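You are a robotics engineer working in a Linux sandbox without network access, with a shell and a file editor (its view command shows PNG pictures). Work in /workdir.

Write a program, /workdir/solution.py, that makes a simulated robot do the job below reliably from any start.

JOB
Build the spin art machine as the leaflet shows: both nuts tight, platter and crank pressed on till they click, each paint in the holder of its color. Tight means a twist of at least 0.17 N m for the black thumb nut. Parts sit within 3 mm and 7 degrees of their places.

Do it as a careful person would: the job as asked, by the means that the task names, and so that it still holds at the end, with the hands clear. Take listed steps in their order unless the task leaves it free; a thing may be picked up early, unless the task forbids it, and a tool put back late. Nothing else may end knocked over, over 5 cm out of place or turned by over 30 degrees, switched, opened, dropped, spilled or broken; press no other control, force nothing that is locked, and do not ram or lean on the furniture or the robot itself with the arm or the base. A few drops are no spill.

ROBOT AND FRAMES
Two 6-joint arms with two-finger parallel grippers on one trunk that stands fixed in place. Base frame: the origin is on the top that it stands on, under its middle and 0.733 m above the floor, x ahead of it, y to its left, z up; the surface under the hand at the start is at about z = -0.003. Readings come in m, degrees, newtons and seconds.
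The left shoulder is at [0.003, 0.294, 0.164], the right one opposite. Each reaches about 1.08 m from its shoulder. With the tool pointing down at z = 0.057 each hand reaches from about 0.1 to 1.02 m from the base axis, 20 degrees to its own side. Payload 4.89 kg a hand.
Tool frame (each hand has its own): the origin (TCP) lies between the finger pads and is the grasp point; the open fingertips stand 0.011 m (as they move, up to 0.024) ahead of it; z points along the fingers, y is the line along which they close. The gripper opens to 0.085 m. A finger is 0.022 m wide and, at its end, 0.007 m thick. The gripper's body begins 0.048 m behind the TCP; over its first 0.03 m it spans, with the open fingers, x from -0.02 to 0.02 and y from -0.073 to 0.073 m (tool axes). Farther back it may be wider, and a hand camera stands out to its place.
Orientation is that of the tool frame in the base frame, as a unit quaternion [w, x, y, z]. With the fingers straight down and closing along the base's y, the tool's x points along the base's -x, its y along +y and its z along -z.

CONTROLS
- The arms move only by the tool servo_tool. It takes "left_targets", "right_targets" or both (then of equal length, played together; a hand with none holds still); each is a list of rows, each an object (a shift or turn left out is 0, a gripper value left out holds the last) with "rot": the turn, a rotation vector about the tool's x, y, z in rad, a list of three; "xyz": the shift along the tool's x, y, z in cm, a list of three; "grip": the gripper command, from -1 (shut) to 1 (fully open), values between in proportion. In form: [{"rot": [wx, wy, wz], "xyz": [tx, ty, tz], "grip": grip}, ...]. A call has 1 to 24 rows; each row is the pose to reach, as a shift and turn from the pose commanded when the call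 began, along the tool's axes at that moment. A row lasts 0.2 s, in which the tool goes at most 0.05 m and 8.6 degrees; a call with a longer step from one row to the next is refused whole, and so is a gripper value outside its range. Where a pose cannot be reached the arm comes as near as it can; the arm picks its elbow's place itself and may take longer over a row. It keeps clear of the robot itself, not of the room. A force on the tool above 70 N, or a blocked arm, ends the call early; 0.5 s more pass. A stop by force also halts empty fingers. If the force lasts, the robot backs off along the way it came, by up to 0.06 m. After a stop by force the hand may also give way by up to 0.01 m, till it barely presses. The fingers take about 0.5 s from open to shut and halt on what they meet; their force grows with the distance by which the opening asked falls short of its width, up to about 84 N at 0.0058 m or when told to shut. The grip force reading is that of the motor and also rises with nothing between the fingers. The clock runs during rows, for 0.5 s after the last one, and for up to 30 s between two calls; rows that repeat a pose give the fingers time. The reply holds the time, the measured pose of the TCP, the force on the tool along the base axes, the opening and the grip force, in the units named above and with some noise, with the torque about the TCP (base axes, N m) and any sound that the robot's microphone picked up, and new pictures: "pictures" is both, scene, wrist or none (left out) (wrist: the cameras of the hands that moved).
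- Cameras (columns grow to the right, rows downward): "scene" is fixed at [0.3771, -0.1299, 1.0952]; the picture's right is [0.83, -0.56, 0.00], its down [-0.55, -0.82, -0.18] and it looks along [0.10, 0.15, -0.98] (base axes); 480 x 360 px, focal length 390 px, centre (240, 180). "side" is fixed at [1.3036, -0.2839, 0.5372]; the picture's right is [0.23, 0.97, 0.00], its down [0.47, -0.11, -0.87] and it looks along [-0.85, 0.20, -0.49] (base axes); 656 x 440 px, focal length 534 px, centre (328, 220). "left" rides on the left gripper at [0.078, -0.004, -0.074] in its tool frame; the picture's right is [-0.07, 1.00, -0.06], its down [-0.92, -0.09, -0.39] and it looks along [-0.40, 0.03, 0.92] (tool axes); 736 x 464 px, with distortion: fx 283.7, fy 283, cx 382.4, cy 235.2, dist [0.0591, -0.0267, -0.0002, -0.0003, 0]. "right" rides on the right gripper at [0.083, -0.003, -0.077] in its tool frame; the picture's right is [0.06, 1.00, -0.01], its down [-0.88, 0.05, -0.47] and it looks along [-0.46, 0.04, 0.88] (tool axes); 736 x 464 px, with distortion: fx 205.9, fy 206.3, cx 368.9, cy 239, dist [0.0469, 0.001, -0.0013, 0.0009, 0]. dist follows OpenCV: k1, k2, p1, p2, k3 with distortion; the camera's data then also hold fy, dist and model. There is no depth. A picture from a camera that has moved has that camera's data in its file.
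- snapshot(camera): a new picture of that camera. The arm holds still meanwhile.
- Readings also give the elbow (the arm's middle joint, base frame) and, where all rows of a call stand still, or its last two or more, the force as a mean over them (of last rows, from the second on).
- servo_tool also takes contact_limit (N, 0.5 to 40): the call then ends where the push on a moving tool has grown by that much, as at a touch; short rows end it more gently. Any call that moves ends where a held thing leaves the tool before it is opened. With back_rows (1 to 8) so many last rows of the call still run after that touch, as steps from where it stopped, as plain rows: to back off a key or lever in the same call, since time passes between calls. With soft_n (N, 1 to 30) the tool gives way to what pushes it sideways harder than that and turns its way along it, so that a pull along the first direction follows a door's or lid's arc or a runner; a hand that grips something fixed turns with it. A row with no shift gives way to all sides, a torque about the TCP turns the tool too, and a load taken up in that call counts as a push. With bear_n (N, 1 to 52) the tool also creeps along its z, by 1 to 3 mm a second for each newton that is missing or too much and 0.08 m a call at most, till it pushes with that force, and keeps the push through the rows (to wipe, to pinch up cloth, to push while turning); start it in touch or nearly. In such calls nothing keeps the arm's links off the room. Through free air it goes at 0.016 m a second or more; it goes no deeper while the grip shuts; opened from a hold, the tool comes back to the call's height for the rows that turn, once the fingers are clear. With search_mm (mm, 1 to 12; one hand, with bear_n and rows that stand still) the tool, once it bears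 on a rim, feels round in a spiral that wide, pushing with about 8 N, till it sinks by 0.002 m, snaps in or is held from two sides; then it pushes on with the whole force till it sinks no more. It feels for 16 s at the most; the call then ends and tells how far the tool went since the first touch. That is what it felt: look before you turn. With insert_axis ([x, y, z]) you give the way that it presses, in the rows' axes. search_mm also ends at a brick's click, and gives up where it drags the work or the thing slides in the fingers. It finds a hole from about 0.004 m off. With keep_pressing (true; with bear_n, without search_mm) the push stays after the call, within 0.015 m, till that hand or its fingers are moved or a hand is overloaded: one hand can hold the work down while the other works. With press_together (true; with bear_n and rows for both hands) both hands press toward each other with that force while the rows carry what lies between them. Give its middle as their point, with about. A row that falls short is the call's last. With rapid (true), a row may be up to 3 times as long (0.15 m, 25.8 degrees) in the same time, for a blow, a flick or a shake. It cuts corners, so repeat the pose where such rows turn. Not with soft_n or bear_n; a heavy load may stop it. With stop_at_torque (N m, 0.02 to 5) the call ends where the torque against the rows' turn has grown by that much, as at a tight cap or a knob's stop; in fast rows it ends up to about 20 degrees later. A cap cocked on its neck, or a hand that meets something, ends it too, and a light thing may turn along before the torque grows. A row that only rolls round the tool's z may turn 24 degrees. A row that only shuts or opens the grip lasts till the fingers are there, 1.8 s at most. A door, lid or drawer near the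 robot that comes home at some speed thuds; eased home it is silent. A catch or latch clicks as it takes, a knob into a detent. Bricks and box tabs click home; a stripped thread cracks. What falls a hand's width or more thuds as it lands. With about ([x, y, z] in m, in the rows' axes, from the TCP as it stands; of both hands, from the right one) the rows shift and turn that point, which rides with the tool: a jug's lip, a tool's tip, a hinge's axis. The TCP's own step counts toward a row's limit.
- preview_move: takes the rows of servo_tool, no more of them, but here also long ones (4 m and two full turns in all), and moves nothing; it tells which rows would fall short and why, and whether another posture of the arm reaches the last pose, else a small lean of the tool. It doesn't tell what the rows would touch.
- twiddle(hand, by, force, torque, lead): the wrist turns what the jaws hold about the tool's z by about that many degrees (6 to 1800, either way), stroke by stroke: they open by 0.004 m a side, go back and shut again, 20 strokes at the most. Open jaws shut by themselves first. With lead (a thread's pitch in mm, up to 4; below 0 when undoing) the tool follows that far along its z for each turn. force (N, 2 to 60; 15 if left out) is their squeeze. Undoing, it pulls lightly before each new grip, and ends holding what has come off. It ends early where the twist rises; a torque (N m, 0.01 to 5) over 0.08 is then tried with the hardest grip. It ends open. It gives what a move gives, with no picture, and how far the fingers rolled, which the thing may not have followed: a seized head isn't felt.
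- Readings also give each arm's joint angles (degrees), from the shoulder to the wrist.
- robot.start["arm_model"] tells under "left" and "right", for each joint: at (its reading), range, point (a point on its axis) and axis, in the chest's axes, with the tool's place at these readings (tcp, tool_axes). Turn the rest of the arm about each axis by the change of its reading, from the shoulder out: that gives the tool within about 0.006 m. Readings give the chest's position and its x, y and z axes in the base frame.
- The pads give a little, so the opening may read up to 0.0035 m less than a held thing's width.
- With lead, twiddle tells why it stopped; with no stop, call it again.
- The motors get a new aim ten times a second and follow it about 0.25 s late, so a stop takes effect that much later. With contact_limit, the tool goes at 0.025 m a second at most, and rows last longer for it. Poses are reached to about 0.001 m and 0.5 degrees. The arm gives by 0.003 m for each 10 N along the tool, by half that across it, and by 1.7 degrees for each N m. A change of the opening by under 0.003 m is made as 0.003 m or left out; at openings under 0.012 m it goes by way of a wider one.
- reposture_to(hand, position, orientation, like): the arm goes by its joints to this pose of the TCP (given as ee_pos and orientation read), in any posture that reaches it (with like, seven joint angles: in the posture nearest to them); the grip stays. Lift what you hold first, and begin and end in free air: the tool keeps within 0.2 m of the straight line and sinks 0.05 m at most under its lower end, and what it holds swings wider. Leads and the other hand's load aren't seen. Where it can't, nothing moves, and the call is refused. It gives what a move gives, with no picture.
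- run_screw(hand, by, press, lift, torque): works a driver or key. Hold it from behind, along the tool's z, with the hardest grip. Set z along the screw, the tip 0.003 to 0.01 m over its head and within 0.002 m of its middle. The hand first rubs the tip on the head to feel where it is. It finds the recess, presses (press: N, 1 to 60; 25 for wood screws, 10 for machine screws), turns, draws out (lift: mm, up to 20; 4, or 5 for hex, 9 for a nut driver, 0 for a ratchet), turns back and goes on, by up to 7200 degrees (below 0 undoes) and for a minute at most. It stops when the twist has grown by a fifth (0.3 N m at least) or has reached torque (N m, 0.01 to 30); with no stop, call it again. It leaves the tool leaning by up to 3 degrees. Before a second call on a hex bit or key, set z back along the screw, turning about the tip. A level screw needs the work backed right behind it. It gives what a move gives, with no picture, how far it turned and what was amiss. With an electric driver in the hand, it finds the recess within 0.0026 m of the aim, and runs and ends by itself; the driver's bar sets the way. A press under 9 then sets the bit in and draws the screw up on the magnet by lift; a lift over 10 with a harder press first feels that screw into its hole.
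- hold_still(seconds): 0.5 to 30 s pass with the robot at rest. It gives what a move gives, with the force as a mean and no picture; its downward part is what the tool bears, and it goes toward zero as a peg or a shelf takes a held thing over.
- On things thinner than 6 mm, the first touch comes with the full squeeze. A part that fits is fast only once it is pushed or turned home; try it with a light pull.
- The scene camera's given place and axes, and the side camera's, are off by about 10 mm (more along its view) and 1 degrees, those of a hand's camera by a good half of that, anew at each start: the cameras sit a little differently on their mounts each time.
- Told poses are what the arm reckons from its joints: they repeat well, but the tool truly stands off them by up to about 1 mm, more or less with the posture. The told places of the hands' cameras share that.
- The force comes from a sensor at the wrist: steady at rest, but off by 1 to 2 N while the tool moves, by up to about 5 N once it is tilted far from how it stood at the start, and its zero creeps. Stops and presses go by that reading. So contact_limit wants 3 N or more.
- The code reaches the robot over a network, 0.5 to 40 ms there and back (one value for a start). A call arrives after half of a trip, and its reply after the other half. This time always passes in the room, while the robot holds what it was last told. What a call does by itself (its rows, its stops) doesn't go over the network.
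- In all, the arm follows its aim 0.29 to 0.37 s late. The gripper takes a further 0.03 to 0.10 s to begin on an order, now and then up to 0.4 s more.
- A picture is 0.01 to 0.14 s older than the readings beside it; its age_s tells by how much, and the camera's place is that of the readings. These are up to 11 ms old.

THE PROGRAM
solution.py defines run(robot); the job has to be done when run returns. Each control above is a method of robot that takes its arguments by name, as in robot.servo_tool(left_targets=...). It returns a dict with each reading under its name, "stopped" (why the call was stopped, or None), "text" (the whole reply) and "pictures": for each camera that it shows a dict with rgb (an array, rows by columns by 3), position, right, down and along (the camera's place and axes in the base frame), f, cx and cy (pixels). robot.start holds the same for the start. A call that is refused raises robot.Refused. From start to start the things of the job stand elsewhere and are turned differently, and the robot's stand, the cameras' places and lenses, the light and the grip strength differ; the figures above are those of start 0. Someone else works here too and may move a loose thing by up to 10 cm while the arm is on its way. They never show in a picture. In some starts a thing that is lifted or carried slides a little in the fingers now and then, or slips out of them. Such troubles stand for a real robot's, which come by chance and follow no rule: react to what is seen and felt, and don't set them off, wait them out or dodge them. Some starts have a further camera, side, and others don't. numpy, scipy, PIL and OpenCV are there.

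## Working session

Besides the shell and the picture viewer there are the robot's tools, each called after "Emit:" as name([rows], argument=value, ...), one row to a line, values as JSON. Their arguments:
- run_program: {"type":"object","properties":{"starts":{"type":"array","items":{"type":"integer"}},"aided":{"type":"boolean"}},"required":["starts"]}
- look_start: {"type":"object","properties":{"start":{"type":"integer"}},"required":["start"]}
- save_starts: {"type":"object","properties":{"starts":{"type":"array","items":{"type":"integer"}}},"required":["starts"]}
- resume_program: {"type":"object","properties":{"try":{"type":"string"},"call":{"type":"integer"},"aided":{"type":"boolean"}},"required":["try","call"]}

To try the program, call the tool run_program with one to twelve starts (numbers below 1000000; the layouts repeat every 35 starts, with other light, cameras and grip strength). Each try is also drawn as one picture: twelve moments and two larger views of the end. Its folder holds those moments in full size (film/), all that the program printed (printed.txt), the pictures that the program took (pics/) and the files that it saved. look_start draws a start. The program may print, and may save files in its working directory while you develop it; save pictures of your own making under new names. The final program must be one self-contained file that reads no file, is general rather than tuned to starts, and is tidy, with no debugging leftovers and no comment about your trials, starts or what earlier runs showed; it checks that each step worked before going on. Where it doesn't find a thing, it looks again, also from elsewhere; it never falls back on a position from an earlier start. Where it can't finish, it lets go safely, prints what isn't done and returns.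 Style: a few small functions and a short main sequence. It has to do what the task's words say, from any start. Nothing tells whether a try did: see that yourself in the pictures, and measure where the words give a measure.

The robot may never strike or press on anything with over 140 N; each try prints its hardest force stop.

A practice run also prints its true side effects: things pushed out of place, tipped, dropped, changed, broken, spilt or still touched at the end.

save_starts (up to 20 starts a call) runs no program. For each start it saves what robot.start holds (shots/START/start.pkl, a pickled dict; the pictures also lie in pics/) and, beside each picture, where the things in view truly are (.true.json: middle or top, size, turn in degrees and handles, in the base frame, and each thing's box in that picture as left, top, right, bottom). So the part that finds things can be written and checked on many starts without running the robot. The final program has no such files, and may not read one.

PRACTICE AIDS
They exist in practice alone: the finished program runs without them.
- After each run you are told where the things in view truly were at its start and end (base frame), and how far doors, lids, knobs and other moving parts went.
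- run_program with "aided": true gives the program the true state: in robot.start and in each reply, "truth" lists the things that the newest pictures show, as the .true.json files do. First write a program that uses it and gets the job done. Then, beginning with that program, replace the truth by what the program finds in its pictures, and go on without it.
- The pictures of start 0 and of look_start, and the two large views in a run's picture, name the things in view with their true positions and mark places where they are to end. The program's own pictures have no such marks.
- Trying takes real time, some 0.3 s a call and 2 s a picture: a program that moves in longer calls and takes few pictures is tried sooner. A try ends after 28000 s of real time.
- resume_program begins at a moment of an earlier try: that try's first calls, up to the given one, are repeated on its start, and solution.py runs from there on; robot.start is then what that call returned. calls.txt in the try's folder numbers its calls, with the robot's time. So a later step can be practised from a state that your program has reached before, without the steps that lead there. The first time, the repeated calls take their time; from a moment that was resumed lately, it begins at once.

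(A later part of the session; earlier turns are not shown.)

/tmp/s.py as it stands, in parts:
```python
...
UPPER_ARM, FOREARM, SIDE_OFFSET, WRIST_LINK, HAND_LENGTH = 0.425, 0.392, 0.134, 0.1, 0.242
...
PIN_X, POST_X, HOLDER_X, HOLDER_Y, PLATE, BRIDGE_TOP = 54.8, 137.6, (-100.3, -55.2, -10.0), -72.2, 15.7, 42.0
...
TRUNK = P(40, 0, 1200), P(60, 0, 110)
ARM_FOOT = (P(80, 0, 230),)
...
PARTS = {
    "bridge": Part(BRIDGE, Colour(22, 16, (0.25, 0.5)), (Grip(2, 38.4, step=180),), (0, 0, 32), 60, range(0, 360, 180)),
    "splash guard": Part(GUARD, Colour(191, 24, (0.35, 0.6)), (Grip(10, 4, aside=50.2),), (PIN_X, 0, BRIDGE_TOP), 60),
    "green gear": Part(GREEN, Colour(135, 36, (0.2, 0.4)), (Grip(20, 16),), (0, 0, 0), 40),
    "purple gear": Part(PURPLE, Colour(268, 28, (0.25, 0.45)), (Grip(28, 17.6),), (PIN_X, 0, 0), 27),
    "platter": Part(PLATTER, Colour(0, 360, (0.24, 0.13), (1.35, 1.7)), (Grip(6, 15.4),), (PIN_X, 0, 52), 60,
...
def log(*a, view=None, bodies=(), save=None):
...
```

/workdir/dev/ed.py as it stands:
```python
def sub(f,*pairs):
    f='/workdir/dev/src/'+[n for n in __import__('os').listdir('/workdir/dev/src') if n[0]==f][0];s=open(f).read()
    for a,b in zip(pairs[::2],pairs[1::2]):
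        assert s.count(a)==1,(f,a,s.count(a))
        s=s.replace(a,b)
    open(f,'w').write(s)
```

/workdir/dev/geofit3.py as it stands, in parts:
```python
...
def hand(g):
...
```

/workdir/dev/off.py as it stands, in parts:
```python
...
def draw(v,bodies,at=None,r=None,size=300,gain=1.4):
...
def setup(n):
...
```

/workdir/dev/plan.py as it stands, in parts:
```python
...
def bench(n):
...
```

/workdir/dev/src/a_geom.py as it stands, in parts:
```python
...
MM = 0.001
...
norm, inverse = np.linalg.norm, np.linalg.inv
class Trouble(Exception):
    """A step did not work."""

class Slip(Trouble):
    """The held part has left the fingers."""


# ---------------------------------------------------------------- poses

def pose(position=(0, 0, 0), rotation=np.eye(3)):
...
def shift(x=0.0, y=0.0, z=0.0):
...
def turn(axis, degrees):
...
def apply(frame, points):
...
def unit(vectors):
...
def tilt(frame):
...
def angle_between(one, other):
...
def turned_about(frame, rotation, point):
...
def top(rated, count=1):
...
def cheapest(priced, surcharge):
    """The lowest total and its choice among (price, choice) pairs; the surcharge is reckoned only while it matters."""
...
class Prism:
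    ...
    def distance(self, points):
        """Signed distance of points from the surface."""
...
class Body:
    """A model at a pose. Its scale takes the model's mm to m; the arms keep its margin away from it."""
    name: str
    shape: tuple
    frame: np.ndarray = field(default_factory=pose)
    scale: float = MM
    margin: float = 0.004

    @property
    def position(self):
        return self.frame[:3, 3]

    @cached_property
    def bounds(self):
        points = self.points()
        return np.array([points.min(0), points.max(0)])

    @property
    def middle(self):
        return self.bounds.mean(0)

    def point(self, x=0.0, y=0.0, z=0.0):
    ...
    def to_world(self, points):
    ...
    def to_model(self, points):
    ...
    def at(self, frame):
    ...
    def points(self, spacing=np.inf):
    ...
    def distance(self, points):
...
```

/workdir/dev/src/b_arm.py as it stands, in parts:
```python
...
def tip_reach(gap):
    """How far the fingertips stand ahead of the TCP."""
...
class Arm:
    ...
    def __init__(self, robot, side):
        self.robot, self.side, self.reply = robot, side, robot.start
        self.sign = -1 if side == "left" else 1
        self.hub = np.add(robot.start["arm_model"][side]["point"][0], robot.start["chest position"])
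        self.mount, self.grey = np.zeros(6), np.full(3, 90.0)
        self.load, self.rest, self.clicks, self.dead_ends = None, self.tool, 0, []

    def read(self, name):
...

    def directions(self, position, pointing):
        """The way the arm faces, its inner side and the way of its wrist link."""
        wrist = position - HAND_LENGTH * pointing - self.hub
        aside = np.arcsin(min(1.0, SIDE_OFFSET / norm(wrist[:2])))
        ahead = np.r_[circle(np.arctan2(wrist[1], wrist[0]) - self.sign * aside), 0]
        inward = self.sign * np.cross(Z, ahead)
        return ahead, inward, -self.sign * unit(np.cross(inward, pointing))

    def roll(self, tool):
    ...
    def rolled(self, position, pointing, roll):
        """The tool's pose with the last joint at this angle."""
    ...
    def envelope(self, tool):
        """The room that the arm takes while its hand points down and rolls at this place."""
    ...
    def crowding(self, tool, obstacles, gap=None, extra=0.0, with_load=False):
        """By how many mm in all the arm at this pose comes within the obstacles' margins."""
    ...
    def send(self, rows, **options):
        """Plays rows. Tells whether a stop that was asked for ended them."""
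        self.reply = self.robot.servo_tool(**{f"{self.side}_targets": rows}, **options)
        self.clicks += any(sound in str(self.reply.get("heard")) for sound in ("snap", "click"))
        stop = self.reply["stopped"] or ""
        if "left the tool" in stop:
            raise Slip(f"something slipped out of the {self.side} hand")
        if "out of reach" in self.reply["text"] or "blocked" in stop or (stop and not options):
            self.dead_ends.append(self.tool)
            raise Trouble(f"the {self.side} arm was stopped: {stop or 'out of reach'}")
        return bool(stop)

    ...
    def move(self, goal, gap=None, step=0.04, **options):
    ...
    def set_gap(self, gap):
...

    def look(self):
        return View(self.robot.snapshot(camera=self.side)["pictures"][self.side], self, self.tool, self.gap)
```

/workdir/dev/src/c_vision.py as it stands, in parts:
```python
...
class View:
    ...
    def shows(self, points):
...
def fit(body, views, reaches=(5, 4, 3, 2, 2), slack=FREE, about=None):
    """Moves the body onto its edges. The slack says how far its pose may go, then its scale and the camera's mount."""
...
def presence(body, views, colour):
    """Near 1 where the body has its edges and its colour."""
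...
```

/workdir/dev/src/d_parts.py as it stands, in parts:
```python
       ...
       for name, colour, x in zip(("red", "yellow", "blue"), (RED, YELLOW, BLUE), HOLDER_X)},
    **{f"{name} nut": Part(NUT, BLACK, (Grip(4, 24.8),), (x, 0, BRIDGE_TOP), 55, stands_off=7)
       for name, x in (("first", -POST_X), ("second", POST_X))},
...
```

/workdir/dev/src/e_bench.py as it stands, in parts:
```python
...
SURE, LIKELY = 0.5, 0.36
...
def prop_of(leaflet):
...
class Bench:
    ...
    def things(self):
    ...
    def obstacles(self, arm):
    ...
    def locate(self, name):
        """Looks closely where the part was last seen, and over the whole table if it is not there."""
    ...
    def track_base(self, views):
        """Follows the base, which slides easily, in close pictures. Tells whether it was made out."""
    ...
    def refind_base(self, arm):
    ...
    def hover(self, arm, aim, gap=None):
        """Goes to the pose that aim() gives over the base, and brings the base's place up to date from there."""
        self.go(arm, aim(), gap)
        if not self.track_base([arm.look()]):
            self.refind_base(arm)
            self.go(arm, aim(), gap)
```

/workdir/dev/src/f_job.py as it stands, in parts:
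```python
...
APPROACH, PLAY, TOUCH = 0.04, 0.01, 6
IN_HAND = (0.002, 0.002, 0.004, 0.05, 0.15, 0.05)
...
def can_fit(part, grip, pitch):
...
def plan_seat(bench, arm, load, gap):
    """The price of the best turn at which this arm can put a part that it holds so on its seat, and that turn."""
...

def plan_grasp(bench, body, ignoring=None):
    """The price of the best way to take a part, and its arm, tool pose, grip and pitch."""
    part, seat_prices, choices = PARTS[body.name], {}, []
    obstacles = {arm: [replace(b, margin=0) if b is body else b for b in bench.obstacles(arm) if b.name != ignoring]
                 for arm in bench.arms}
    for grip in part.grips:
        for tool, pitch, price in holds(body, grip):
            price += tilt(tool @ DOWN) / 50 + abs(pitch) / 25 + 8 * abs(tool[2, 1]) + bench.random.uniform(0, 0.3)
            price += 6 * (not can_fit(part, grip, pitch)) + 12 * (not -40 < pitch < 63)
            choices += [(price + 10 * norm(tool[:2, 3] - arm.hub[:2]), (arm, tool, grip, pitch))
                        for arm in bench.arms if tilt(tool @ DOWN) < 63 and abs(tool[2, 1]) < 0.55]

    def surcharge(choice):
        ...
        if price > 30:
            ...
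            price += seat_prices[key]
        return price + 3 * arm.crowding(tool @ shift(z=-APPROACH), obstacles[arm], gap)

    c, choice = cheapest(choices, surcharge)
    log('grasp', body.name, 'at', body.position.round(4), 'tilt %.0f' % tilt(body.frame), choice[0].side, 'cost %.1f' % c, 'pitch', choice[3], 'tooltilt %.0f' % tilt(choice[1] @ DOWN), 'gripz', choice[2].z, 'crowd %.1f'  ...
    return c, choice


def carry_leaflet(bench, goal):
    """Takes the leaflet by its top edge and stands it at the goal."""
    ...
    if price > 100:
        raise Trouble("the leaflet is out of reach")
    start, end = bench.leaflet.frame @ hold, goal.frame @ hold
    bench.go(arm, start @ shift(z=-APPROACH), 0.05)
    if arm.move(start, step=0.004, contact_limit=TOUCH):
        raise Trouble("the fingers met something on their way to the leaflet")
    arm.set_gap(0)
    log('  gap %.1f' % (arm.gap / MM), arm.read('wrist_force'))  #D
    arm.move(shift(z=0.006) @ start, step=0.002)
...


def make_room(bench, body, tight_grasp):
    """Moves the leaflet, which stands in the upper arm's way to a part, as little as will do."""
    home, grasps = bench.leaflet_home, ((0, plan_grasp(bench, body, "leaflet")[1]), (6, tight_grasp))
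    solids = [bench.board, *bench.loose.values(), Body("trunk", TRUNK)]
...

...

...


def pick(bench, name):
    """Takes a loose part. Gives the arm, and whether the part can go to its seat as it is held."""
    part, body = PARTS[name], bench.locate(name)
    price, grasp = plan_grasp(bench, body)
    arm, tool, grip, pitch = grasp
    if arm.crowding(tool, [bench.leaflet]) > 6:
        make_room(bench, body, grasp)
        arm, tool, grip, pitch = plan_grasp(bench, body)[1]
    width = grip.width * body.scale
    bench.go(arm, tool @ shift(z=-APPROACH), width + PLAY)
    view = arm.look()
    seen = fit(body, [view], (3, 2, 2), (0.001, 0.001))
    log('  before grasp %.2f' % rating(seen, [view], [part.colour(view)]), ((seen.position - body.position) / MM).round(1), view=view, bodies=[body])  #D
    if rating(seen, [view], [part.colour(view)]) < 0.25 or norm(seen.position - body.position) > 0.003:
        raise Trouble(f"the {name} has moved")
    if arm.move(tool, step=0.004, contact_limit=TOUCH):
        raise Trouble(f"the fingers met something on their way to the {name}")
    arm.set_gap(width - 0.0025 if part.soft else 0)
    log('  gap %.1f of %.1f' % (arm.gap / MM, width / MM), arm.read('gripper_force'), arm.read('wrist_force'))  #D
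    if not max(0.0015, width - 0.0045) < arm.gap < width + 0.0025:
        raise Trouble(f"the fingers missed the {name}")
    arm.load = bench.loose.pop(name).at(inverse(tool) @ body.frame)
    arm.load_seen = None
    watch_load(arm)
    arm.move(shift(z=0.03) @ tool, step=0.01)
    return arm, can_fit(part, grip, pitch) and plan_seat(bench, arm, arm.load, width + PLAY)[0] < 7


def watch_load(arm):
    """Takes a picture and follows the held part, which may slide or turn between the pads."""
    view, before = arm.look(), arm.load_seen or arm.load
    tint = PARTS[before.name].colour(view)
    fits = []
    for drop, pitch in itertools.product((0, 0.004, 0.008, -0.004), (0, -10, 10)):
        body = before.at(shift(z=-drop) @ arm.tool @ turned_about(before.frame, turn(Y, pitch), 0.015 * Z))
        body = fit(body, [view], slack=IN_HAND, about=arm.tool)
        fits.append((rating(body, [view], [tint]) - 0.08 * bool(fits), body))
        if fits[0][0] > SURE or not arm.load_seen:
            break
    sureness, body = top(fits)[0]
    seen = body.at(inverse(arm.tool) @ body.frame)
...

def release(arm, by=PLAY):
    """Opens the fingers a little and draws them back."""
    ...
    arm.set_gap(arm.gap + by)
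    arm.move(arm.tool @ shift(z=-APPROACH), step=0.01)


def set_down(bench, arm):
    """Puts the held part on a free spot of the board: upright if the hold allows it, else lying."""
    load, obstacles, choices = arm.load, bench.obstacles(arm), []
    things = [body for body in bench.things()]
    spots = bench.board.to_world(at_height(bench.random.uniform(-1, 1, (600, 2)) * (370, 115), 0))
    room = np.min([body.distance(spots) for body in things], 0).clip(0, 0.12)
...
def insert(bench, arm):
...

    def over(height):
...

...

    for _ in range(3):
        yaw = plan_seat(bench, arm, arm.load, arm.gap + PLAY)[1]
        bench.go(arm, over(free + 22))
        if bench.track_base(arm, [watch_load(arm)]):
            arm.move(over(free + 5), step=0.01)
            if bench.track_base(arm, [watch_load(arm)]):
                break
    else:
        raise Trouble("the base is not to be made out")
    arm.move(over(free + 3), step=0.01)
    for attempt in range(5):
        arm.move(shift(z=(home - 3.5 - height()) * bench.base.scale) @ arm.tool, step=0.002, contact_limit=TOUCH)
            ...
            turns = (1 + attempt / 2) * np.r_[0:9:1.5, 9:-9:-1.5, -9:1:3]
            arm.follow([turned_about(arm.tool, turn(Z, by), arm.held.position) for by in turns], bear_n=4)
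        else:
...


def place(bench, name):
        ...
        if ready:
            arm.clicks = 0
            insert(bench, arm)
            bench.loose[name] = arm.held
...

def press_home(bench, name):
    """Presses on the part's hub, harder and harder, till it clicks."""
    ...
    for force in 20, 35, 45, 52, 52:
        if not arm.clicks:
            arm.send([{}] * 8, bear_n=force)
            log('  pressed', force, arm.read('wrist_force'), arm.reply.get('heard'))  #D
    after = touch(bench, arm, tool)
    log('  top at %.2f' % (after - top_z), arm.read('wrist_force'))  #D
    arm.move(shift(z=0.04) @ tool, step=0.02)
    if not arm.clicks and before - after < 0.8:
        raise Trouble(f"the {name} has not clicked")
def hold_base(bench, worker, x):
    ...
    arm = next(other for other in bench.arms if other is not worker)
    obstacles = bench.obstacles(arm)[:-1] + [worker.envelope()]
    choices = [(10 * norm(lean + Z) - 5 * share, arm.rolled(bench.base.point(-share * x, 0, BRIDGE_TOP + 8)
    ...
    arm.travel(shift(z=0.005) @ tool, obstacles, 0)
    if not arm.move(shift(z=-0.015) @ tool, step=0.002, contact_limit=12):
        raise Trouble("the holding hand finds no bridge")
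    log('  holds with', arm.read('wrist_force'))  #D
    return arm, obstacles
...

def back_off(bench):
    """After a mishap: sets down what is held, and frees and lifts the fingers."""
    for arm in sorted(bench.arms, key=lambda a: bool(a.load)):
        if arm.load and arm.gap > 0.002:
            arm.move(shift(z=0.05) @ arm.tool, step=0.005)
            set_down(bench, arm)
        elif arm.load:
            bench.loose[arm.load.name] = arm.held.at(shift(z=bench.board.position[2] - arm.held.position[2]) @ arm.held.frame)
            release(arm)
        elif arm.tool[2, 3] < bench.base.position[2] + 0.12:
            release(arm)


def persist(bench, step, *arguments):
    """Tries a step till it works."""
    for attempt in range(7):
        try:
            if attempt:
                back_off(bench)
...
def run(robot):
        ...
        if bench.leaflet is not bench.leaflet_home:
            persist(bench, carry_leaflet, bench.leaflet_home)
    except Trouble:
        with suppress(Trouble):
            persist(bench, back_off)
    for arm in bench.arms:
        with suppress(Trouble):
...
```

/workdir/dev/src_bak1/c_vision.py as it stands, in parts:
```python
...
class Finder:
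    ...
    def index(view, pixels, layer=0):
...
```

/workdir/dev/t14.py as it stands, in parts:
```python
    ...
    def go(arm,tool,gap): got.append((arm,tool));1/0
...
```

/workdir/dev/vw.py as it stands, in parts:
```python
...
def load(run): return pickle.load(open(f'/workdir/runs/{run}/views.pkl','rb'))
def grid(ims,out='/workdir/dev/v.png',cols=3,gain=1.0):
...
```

```bash
cd /workdir/dev; grep -h heard ../runs/011*/log.txt | sed 's/.*heard//' | sort | uniq -c | sort -rn | cut -c1-150 | head; python - <<'E'
from ed import sub
sub('a','''

class Slip(Trouble):
    """The held part has left the fingers."""
''','')
sub('b','raise Slip(','raise Trouble(','''    def directions(self''','''    @property
    def grips(self):
        return self.gap > 0.0015 and self.read("gripper_force") > 5

    def directions(self''','''    def look(self):''','''    def unfold(self):
        """Goes to rest by the joints, from a posture that no straight move gets out of."""
        turned = np.roll(Rotation.from_matrix(self.rest[:3, :3]).as_quat(), 1)
        self.reply = self.robot.reposture_to(hand=self.side, position=self.rest[:3, 3].tolist(),
                                             orientation=turned.tolist(), like=self.posture)

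    def look(self):''','''        self.mount, self.grey''','''        self.posture = self.read("joint angles").tolist()
        self.mount, self.grey''')
s=open('src/f_job.py').read()
def between(a,b): return s[s.index(a):s.index(b)]
sub('f','def plan_grasp(bench, body, ignoring=None):\n    """The price of the best way to take a part, and its arm, tool pose, grip and pitch."""',
'def plan_grasp(bench, body, leaflet_price=0.3):\n    """The best way to take a part: the arm, the tool\'s pose, the grip and the pitch."""',
'if b.name != ignoring]','if b.name != "leaflet"]',
'''        return price + 3 * arm.crowding(tool @ shift(z=-APPROACH), obstacles[arm], gap)
''','''        before = tool @ shift(z=-APPROACH)
        price += leaflet_price * max(arm.crowding(at, [bench.leaflet], gap) for at in (tool, before))
        return price + 3 * arm.crowding(before, obstacles[arm], gap)
''',"body.scale + PLAY))  #D\n    return c, choice","body.scale + PLAY), 'leaf %.0f' % choice[0].crowding(choice[1], [bench.leaflet]))  #D\n    return choice",
'plan_grasp(bench, body, "leaflet")[1]','plan_grasp(bench, body, 0)',
between('def pick(','def release('),'''def pick(bench, name):
    """Takes a loose part. Gives the arm, and whether the part can go to its seat as it is held."""
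    part, body = PARTS[name], bench.locate(name)
    grasp = arm, tool, grip, pitch = plan_grasp(bench, body)
    if arm.crowding(tool, [bench.leaflet]) > 20:
        make_room(bench, body, grasp)
        arm, tool, grip, pitch = plan_grasp(bench, body)
    width = grip.width * body.scale
    bench.go(arm, tool @ shift(z=-APPROACH), width + PLAY)
    view = arm.look()
    seen = fit(body, [view], (3, 2, 2), (0.001, 0.001), pose())
    log('  before grasp %.2f' % presence(seen, [view], part.colour), ((seen.position - body.position) / MM).round(1), view=view, bodies=[body])  #D
    if presence(seen, [view], part.colour) < 0.25 or norm(seen.position - body.position) > 0.002:
        raise Trouble(f"the {name} has moved")
    if arm.move(tool, step=0.004, contact_limit=TOUCH):
        raise Trouble(f"the fingers met something on their way to the {name}")
    arm.set_gap(width - 0.0025 if part.soft else 0)
    log('  gap %.1f of %.1f' % (arm.gap / MM, width / MM), arm.read('gripper_force'), arm.read('wrist_force'))  #D
    if not (arm.grips and width - 0.0045 < arm.gap < width + 0.0025):
        raise Trouble(f"the fingers missed the {name}")
    arm.load = bench.loose.pop(name).at(inverse(tool) @ body.frame)
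    arm.move(shift(z=0.03) @ tool, step=0.01)
    return arm, can_fit(part, grip, pitch) and plan_seat(bench, arm, arm.load, width + PLAY)[0] < 7


def check_load(view):
    """Makes sure that the held part is still there and has not slid or turned between the pads."""
    arm, tool = view.arm, view.hand.frame
    held, colour = arm.load.at(tool @ arm.load.frame), PARTS[arm.load.name].colour
    kept = presence(fit(held, [view], (2, 2), np.divide(IN_HAND, 10), tool), [view], colour)
    log('  load %.2f' % kept, 'gap %.1f' % (arm.gap / MM), arm.read('gripper_force'), view=view, bodies=[held])  #D
    if not arm.grips:
        raise Trouble(f"the {held.name} is no longer in the fingers")
    if kept > SURE:
        return
    slides = [held.at(shift(z=-drop) @ tool @ turned_about(arm.load.frame, turn(Y, pitch), 0.015 * Z))
              for drop in (0, 0.004, 0.008, -0.004) for pitch in (0, -8, 8)]
    slides = [fit(body, [view], slack=IN_HAND, about=tool) for body in slides]
    sureness, slid = top([(presence(body, [view], colour), body) for body in slides])[0]
    aside, tipped = norm(np.cross(slid.position - held.position, unit(view.eye - held.position))), tilt(inverse(held.frame) @ slid.frame)
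    log('  slid? %.2f' % sureness, ((slid.position - held.position) @ tool[:3, :3] / MM).round(1), 'aside %.1f tip %.1f' % (aside / MM, tipped))  #D
    if sureness > kept + 0.2 and (aside > 0.0015 or tipped > 2.5):
        arm.load = slid.at(inverse(tool) @ slid.frame)
        raise Trouble(f"the {held.name} has slid in the fingers")


''','''    things = [body for body in bench.things()]
''','','load, obstacles, choices = arm.load, bench.obstacles(arm), []','load, things, obstacles, choices = arm.load, bench.things(), bench.obstacles(arm), []',
between('''    for _ in range(3):
        yaw =''','    for attempt in range(5):'),'''    yaw = plan_seat(bench, arm, arm.load, arm.gap + PLAY)[1]
    check_load(bench.hover(arm, lambda: over(free + 22)))
    arm.move(over(free + 5), step=0.01)
    view = arm.look()
    check_load(view)
    bench.track_base([view])
    arm.move(over(free + 3), step=0.01)
''','for by in turns], bear_n=4)','for by in turns], bear_n=4,\n                       insert_axis=down)',
'''            arm.clicks = 0
''','''            for either in bench.arms:
                either.clicks = 0
''',
between('''    for _ in range(3):
        bench.go(arm, arm.rolled(''','def press_home('),'''    bench.hover(arm, lambda: arm.rolled(bench.base.to_world(local) + 0.03 * Z, -Z, span[0]), gap)
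    return arm, arm.rolled(bench.base.to_world(local), -Z, span[0])


def touch(bench, arm, tool):
    """Feels for a top with the shut fingers, near this pose. Gives its height in the base's model."""
    arm.move(shift(z=0.008) @ tool, 0, step=0.01)
    arm.move(shift(z=-0.01) @ tool, step=0.001, contact_limit=4)
    return bench.base.to_model(apply(arm.tool, tip_reach(0) * Z))[2]


''',
'''        if not arm.clicks:
            arm.send([{}] * 8, bear_n=force)
            log('  pressed', force, arm.read('wrist_force'), arm.reply.get('heard'))  #D
''','''        arm.send([{}] * 8, bear_n=force)
        log('  pressed', force, arm.read('wrist_force'), arm.reply.get('heard'))  #D
        clicked = any(either.clicks for either in bench.arms)
        if clicked:
            break
''','if not arm.clicks and before','if not clicked and before','[worker.envelope()]','[worker.envelope(worker.tool)]',
'''contact_limit=12):
        raise Trouble("the holding hand finds no bridge")
''','''contact_limit=TOUCH):
        raise Trouble("the holding hand finds no bridge")
    arm.send([{}] * 5, bear_n=12, keep_pressing=True, insert_axis=(-tool[2, :3]).tolist())
''',
between('def back_off(','def persist('),'''def back_off(bench):
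    """After a mishap: sets down what is held, and frees and lifts the fingers."""
    for arm in sorted(bench.arms, key=lambda a: bool(a.load)):
        if arm.load and arm.grips:
            with suppress(Trouble):
                arm.move(shift(z=0.05) @ arm.tool, step=0.005)
        elif arm.load or arm.tool[2, 3] < bench.base.position[2] + 0.12:
            if arm.load:
                fall = arm.held.bounds[0, 2] - bench.board.position[2]
                bench.loose[arm.load.name] = arm.held.at(shift(z=-fall) @ arm.held.frame)
            release(arm)
        if sum(norm(end - arm.tool) < 0.3 for end in arm.dead_ends) > 2:
            arm.unfold()
        if arm.load:
            set_down(bench, arm)


''','''    arm.move(arm.tool @ shift(z=-APPROACH), step=0.01)
''','''    with suppress(Trouble):
        arm.move(arm.tool @ shift(z=-APPROACH), step=0.01)
''')
sub('e','''        if not self.track_base([arm.look()]):
            self.refind_base(arm)
            self.go(arm, aim(), gap)''','''        view = arm.look()
        if not self.track_base([view]):
            self.refind_base(arm)
            self.go(arm, aim(), gap)
        return view''','and brings the base\'s place up to date from there.','and follows the base in a picture from there.')
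sub('d','55, stands_off=7)','55, stands_off=8.7)')
E
cat t14.py; ls cal | grep bench | tr '\n' ' '
```

```text
      5  snap
exec(open('plan.py').read())
ims=[]
if sys.argv[1]=='0':
  for n,name in (1,'orange gear'),(9,'second nut'),(19,'crank'),(30,'crank'):
    B=bench(n);B.leaflet=B.leaflet_home=replace(B.leaflet,margin=.014);g=plan_grasp(B,B.loose[name])[1];t0=time.time();DBG.clear();got=[]
    def go(arm,tool,gap): got.append((arm,tool));1/0
    B.go=go;cl=carry_leaflet
    def carry_leaflet(b,goal): got.append(goal);cl(b,goal)
    try: make_room(B,B.loose[name],g)
    except (ZeroDivisionError,Trouble): pass
    carry_leaflet=cl;ims.append(topview(B,got[1:]));B.leaflet=got[0];g=plan_grasp(B,B.loose[name])[1];ims.append(topview(B,[g[:2]]));print(n,time.time()-t0,*DBG,sep='\n  ')
  grid([cv2.resize(i,None,fx=.75,fy=.75,interpolation=cv2.INTER_AREA) for i in ims],cols=4)
else:
  for n in 1,19,30,8,2:
    V,T,arms,base,board,C=setup(n);B=bench(n);B.find_leaflet([v for v in V if v.tag in('high','cal','survey')]);t=[t for t in T if 'leaflet' in t['name']][0]
    print(n,((prop_of(B.leaflet).position[:2]-t['centre'][:2])/MM).round(),wrap(heading(B.leaflet.frame[:3,0])-t['yaw']).round(1))
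  for n in range(35):
    class R: start=tr.start(n)
    B=Bench(R);T=tr.truth(n);g=lambda k:[t for t in T if k in t['name']][0]
    fr=lambda t,k:pose([*t['centre'][:2],t['foot_top_z'][k]])@turn(Z,t['yaw']);sc=g('base')['size'][0]/316
    try: B.base=Body('base',BASE,fr(g('base'),0)@shift(0,20*sc,15*sc),sc);B.leaflet=B.leaflet.at(fr(g('leaflet'),0)@LEAFLET_LEAN)
    except IndexError: continue
    print(n,[[round(a.crowding(a.rolled(B.base.point(x,y,65),-Z,0),[B.leaflet,prop_of(B.leaflet)])) for a in B.arms] for x,y in((-POST_X,0),(-PIN_X,0),(PIN_X,0),(POST_X,0),(-100,-72),(-10,-72))])
bench1.pkl bench10.pkl bench12.pkl bench13.pkl bench19.pkl bench2.pkl bench21.pkl bench23.pkl bench28.pkl bench3.pkl bench30.pkl bench31.pkl bench32.pkl bench34.pkl bench8.pkl bench9.pkl 
```

```bash
cd /workdir/dev; python - <<'E'
from ed import sub
sub('b','''        total += sum(0.01 for end in self.dead_ends if norm((end - tool)[:3] * (1, 1, 1, 10)) < 1)
''','''        total += 0.01 * self.stops_near(tool)
''','''    def crowding(self''','''    def stops_near(self, tool):
        """How often the arm has been stopped within some 10 cm and 40 degrees of this pose."""
        return sum(norm((end - tool) * (1, 1, 1, 10)) < 1 for end in self.dead_ends)

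    def crowding(self''')
sub('f','sum(norm(end - arm.tool) < 0.3 for end in arm.dead_ends)','arm.stops_near(arm.tool)')
E
sed -i 's/B.loose\[name\])\[1\]/B.loose[name])/g' t14.py; python t14.py 0 | cut -c1-170
```

```text
1
  2.8792152404785156
  grasp orange gear at [ 0.7065 -0.4578  0.0043] tilt 0 right cost 7.6 pitch 0 tooltilt 0 gripz 28 crowd 0.0 leaf 63
  make room cost 6.6
  carry leaflet left cost -2.1 [-0.5   0.01] by [0.02 0.06 0.  ] 0
  grasp orange gear at [ 0.7065 -0.4578  0.0043] tilt 0 right cost 7.7 pitch 0 tooltilt 0 gripz 28 crowd 0.0 leaf 0
9
  1.844156265258789
  grasp second nut at [0.7275 0.3781 0.0108] tilt 0 left cost 7.4 pitch 0 tooltilt 0 gripz 4 crowd 0.0 leaf 30
  make room cost 4.0
  carry leaflet right cost -2.1 [ 0.5  -0.01] by [-0.   -0.04  0.  ] 0
  grasp second nut at [0.7275 0.3781 0.0108] tilt 0 left cost 7.4 pitch 0 tooltilt 0 gripz 4 crowd 0.0 leaf 0
19
  11.366353988647461
  grasp crank at [ 0.7532 -0.4011  0.0098] tilt 93 right cost 17.4 pitch 54 tooltilt 39 gripz 10 crowd 0.0 leaf 58
  make room cost 29.2
  carry leaflet left cost 292.9 [-0.5  0.1] by [ 0.16 -0.22  0.  ] 10
  grasp crank at [ 0.7532 -0.4011  0.0098] tilt 93 right cost 17.3 pitch 54 tooltilt 39 gripz 15 crowd 0.0 leaf 0
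30
  6.724695920944214
  grasp crank at [ 0.8407 -0.3537  0.0141] tilt 89 right cost 27.5 pitch 62 tooltilt 31 gripz 15 crowd 2.3 leaf 59
  make room cost 15.4
  carry leaflet left cost 251.4 [-0.71  0.11] by [ 0.06 -0.12  0.  ] 10
  grasp crank at [ 0.8407 -0.3537  0.0141] tilt 89 right cost 27.4 pitch 62 tooltilt 31 gripz 15 crowd 2.3 leaf 0
```

View /workdir/dev/v.png

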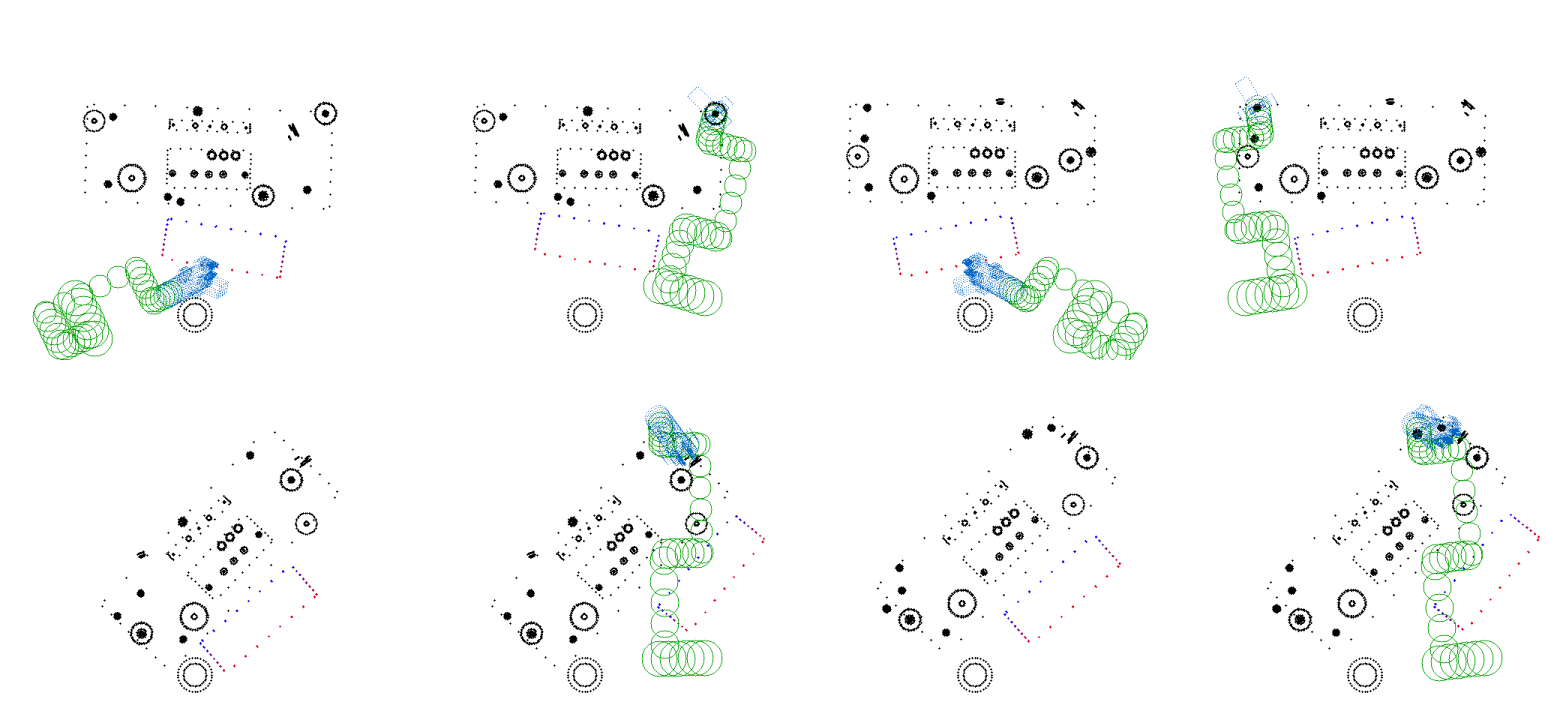

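```bash
cd /workdir/dev; python - <<'E'
from ed import sub
s=open('src/f_job.py').read()
def between(a,b): return s[s.index(a):s.index(b)]
sub('f','leaflet_price=0.3','leaflet_price=0.8',between('def carry_leaflet(','def pick('),'''def slide_leaflet(bench, goal):
    """Takes the leaflet by a side edge and slides it over the table to the goal."""
    edge = [shift(-side * 0.188, y, -0.001) @ turn(X, 90) @ turn(Y, side * pitch) @ turn(Z, flip) @ shift(z=-tip_reach(0))
            for side in (-1, 1) for y in (0.1, 0.16, 0.22, 0.28) for pitch in range(0, 91, 15) for flip in (0, 180)]
    room = {arm: [body for body in bench.obstacles(arm) if body.name != "leaflet"] for arm in bench.arms}
    wrists = [(apply(bench.leaflet.frame @ hold, -HAND_LENGTH * Z), hold) for hold in edge]
    choices = [(bench.random.random() - 20 * norm(wrist - arm.hub) - 20 * wrist[0] + 10 * hold[1, 3], (arm, hold))
               for arm in bench.arms for wrist, hold in wrists]
    price, (arm, hold) = cheapest(choices, lambda choice: max(
        choice[0].crowding(sheet.frame @ choice[1] @ shift(z=z), [sheet, prop_of(sheet), *room[choice[0]]], 0.05)
        for sheet in (bench.leaflet, goal) for z in (0, -APPROACH)))
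    log('slide leaflet', arm.side, 'cost %.1f' % price, hold[:2, 2:].round(2).ravel(), 'by', (goal.middle - bench.leaflet.middle).round(3), round(angle_between(goal.frame, bench.leaflet.frame)))  #D
    if price > 30:
        raise Trouble("the leaflet is out of reach")
    bench.go(arm, bench.leaflet.frame @ hold @ shift(z=-APPROACH), 0.05)
    if arm.move(bench.leaflet.frame @ hold, step=0.004, contact_limit=TOUCH):
        raise Trouble("the fingers met something on their way to the leaflet")
    arm.set_gap(0)
    log('  gap %.1f' % (arm.gap / MM), arm.read('wrist_force'), view=arm.look(), bodies=[bench.leaflet])  #D
    arm.move(goal.frame @ hold, step=0.003, contact_limit=15)
    log('  gap %.1f' % (arm.gap / MM), arm.read('wrist_force'), arm.reply['stopped'])  #D
    bench.leaflet = goal
    release(arm, 0.05)


def make_room(bench, body, tight_grasp):
    """Slides the leaflet, which stands in the upper arm's way to a part, as little as will do."""
    home, grasps = bench.leaflet_home, ((0, plan_grasp(bench, body, 0)), (3, tight_grasp))
    solids = [bench.board, *bench.loose.values(), Body("trunk", TRUNK)]
    solids += [Body("arm's foot", ARM_FOOT, pose(arm.hub * (1, 1, 0))) for arm in bench.arms]
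    choices = [(extra + 100 * np.hypot(x, y) + abs(yaw) / 5,
                (grasp, home.at(shift(x, y) @ turned_about(home.frame, turn(Z, yaw), home.middle))))
               for x, y in itertools.product(np.linspace(-0.08, 0.08, 17), repeat=2) for yaw in (0, -6, 6)
               for extra, grasp in grasps]

    def surcharge(choice):
        (taker, tool, _, _), stand = choice[0], [choice[1], prop_of(choice[1])]
        price = sum(max(0, 0.006 - solid.distance(b.points()).min()) for solid in solids for b in stand) / MM
        if price > 3:
            return 1000
        price += taker.crowding(tool, stand) + sum(arm.crowding(arm.rest, stand) for arm in bench.arms)
        posts = [bench.base.point(x, 0, 60) for x in (-POST_X, POST_X)]
        return price + sum(min(arm.crowding(arm.rolled(post, -Z, 0), stand) for arm in bench.arms) for post in posts)

    c, (_, goal) = cheapest(choices, surcharge)
    log('make room cost %.1f' % c)  #D
    slide_leaflet(bench, goal)


''','[bench.leaflet]) > 20:','[bench.leaflet]) > bench.leaflet.margin / MM:','persist(bench, carry_leaflet','persist(bench, slide_leaflet')
E
sed -i 's/carry_leaflet/slide_leaflet/g' t14.py;  python t14.py 0 | cut -c1-170; python - <<'E'
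exec(open('plan.py').read())
for n in 19,30:
    B=bench(n);B.leaflet=B.leaflet_home=replace(B.leaflet,margin=.014);o=[]
    for name,b in B.loose.items():
        g=plan_grasp(B,b);o.append('%s %s p%d leaf%.0f'%(name[:6],g[0].side[0],g[3],g[0].crowding(g[1],[B.leaflet])))
    print(n,*o,sep=' | ')
E
```

```text
1
  6.149806261062622
  grasp orange gear at [ 0.7065 -0.4578  0.0043] tilt 0 right cost 7.6 pitch 0 tooltilt 0 gripz 28 crowd 0.0 leaf 63
  make room cost 6.6
  slide leaflet left cost -7.2 [ 0.    0.19 -1.    0.3 ] by [0.02 0.06 0.  ] 0
  grasp orange gear at [ 0.7065 -0.4578  0.0043] tilt 0 right cost 7.8 pitch 0 tooltilt 0 gripz 28 crowd 0.0 leaf 0
9
  2.448185920715332
  grasp second nut at [0.7275 0.3781 0.0108] tilt 0 left cost 7.4 pitch 0 tooltilt 0 gripz 4 crowd 0.0 leaf 30
  make room cost 3.4
  slide leaflet right cost -6.7 [ 0.   -0.19 -1.    0.3 ] by [ 0.01 -0.03  0.  ] 0
  grasp second nut at [0.7275 0.3781 0.0108] tilt 0 left cost 7.7 pitch 0 tooltilt 0 gripz 4 crowd 0.0 leaf 0
19
  11.831401586532593
  grasp crank at [ 0.7532 -0.4011  0.0098] tilt 93 right cost 17.4 pitch 54 tooltilt 39 gripz 10 crowd 0.0 leaf 58
  make room cost 87.7
  slide leaflet right cost -3.2 [ 0.    0.19 -1.    0.3 ] by [0.02 0.01 0.  ] 6
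  grasp crank at [ 0.7532 -0.4011  0.0098] tilt 93 right cost 51.1 pitch -110 tooltilt 17 gripz 15 crowd 0.0 leaf 27
30
  15.996950149536133
  grasp crank at [ 0.8407 -0.3537  0.0141] tilt 89 right cost 27.5 pitch 62 tooltilt 31 gripz 15 crowd 2.3 leaf 59
  make room cost 16.1
  slide leaflet right cost -3.0 [-0.5   0.2  -0.87  0.3 ] by [0.06 0.   0.  ] 0
  grasp crank at [ 0.8407 -0.3537  0.0141] tilt 89 right cost 35.8 pitch -110 tooltilt 21 gripz 15 crowd 0.0 leaf 7
19 | bridge l p12 leaf0 | splash l p0 leaf0 | green  l p-12 leaf0 | purple l p0 leaf0 | platte l p-12 leaf0 | crank r p62 leaf57 | orange l p-24 leaf0 | red pa l p-12 leaf0 | yellow l p0 leaf0 | blue p l p0 leaf0 | first  l p12 leaf0 | second l p-35 leaf0
30 | bridge l p0 leaf0 | splash l p0 leaf0 | green  l p-12 leaf0 | purple l p-24 leaf0 | platte r p-24 leaf0 | crank r p110 leaf45 | orange l p54 leaf0 | red pa l p0 leaf0 | yellow l p0 leaf0 | blue p l p0 leaf0 | first  l p45 leaf0 | second l p-24 leaf0
```

View /workdir/dev/v.png

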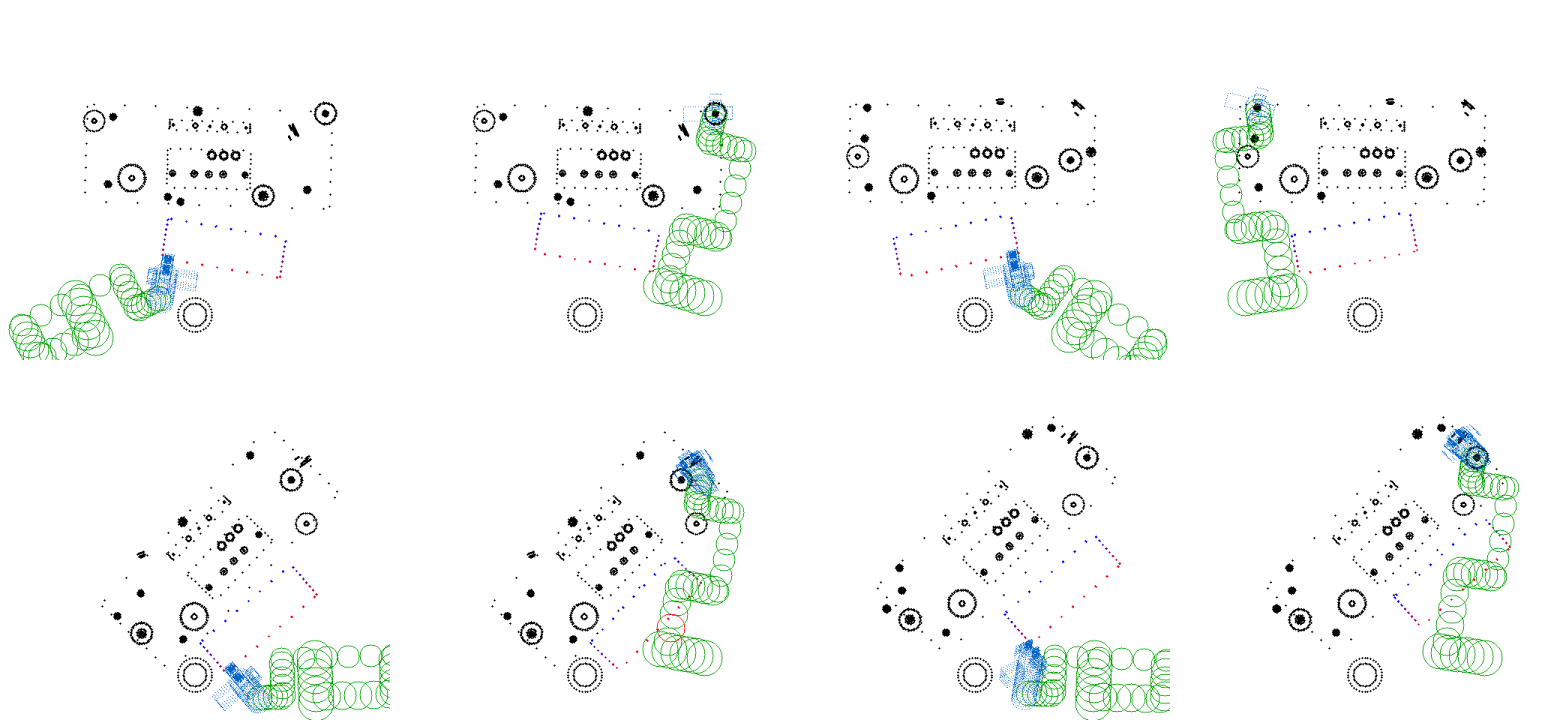

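```bash
cd /workdir/dev; python - <<'E'
exec(open('plan.py').read())
ims=[]
for n in 19,30:
    V,T,arms,base,board,C=setup(n);B=bench(n);L=B.leaflet;print([t for t in T if 'leaf' in t['name']])
    vs=[v for v in V if v.shows([L.middle])[0]];vs.sort(key=lambda v:L.to_model(v.eye)[2]/norm(L.to_model(v.eye)))
    ims+=[cv2.resize(draw(v,[L]),(552,348)) for v in vs[:2]]
grid(ims,cols=2)
E
```

```text
[{'name': 'spin art leaflet', 'centre': [0.183, -0.245, 0.126], 'size': [0.42, 0.193, 0.265], 'yaw': 130.0, 'tilt': 0, 'foot_top_z': [-0.007, 0.258]}]
[{'name': 'spin art leaflet', 'centre': [0.275, -0.326, 0.13], 'size': [0.42, 0.193, 0.265], 'yaw': 133.0, 'tilt': 0, 'foot_top_z': [-0.003, 0.263]}]
```

View /workdir/dev/v.png

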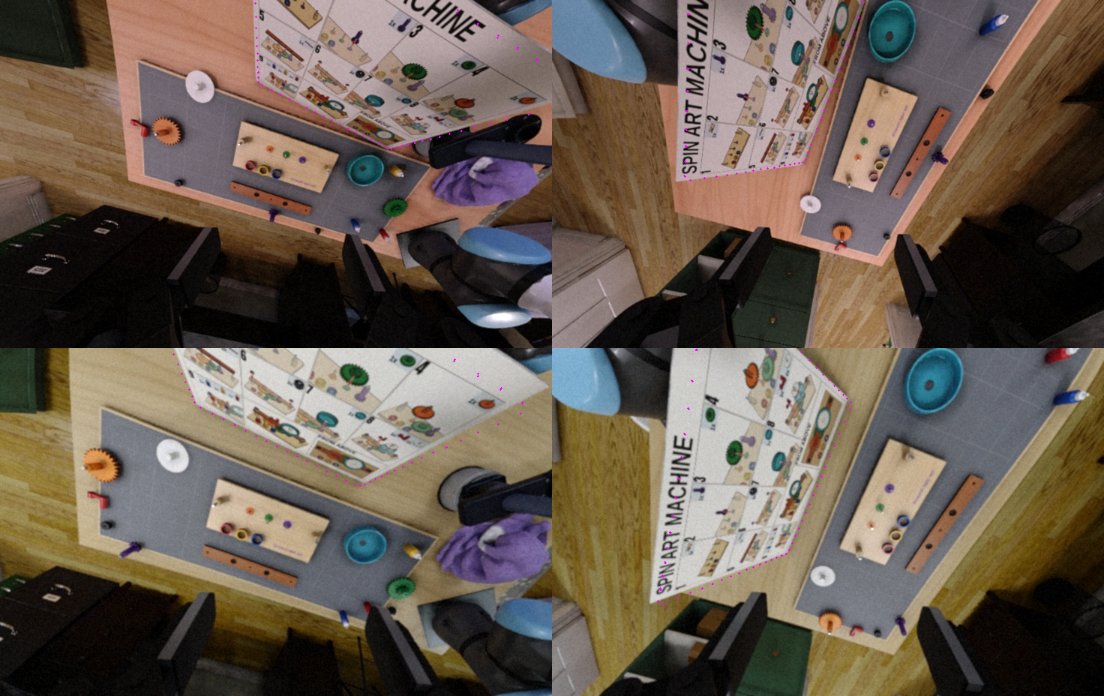

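```bash
cd /workdir/dev; W=200 bash lg 011 1 "== orange" 22 "seek\|inspect\|T .*gear\|T .*base\|grasp"; python - <<'E'
import cv2,os
from vw import grid
ims=[]
for s in 1,9,19,30,0,5,14,4,11,18:
    f='/workdir/shots/%d/pics/000_side.png'%s
    if os.path.exists(f) and len(ims)<6: im=cv2.resize(cv2.imread(f),(500,336));cv2.putText(im,str(s),(5,20),0,.7,(0,255,255),2);ims.append(im[...,::-1])
grid(ims,cols=3)
E
```

```text
 144 242 ===== orange gear
 148 256 TROUBLE the left arm was stopped: stopped in row 6 (left hand): the arm was blocked (upper arm on something outside) | ['0, 1.0]]\nhardest press of base, trunk or arm so far: 76 N\nstops so f
 153 264 TROUBLE the left arm was stopped: stopped in row 6 (left hand): the arm was blocked (upper arm on something outside) | ['0, 1.0]]\nhardest press of base, trunk or arm so far: 76 N\nstops so f
 158 273 TROUBLE the left arm was stopped: stopped in row 6 (left hand): the arm was blocked (upper arm on something outside) | ['0, 1.0]]\nhardest press of base, trunk or arm so far: 76 N\nstops so f
 163 282 TROUBLE the left arm was stopped: stopped in row 6 (left hand): the arm was blocked (upper arm on something outside) | ['0, 1.0]]\nhardest press of base, trunk or arm so far: 78 N\nstops so f
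 168 291 TROUBLE the left arm was stopped: stopped in row 6 (left hand): the arm was blocked (upper arm on something outside) | ['0, 1.0]]\nhardest press of base, trunk or arm so far: 78 N\nstops so f
 173 299 TROUBLE the left arm was stopped: stopped in row 5 (left hand): the arm was blocked (upper arm on something outside) | ['0, 1.0]]\nhardest press of base, trunk or arm so far: 78 N\nstops so f
 176 305 TROUBLE the left arm was stopped: stopped in row 6 (left hand): the arm was blocked (upper arm on something outside) | ['0, 1.0]]\nhardest press of base, trunk or arm so far: 78 N\nstops so f
```

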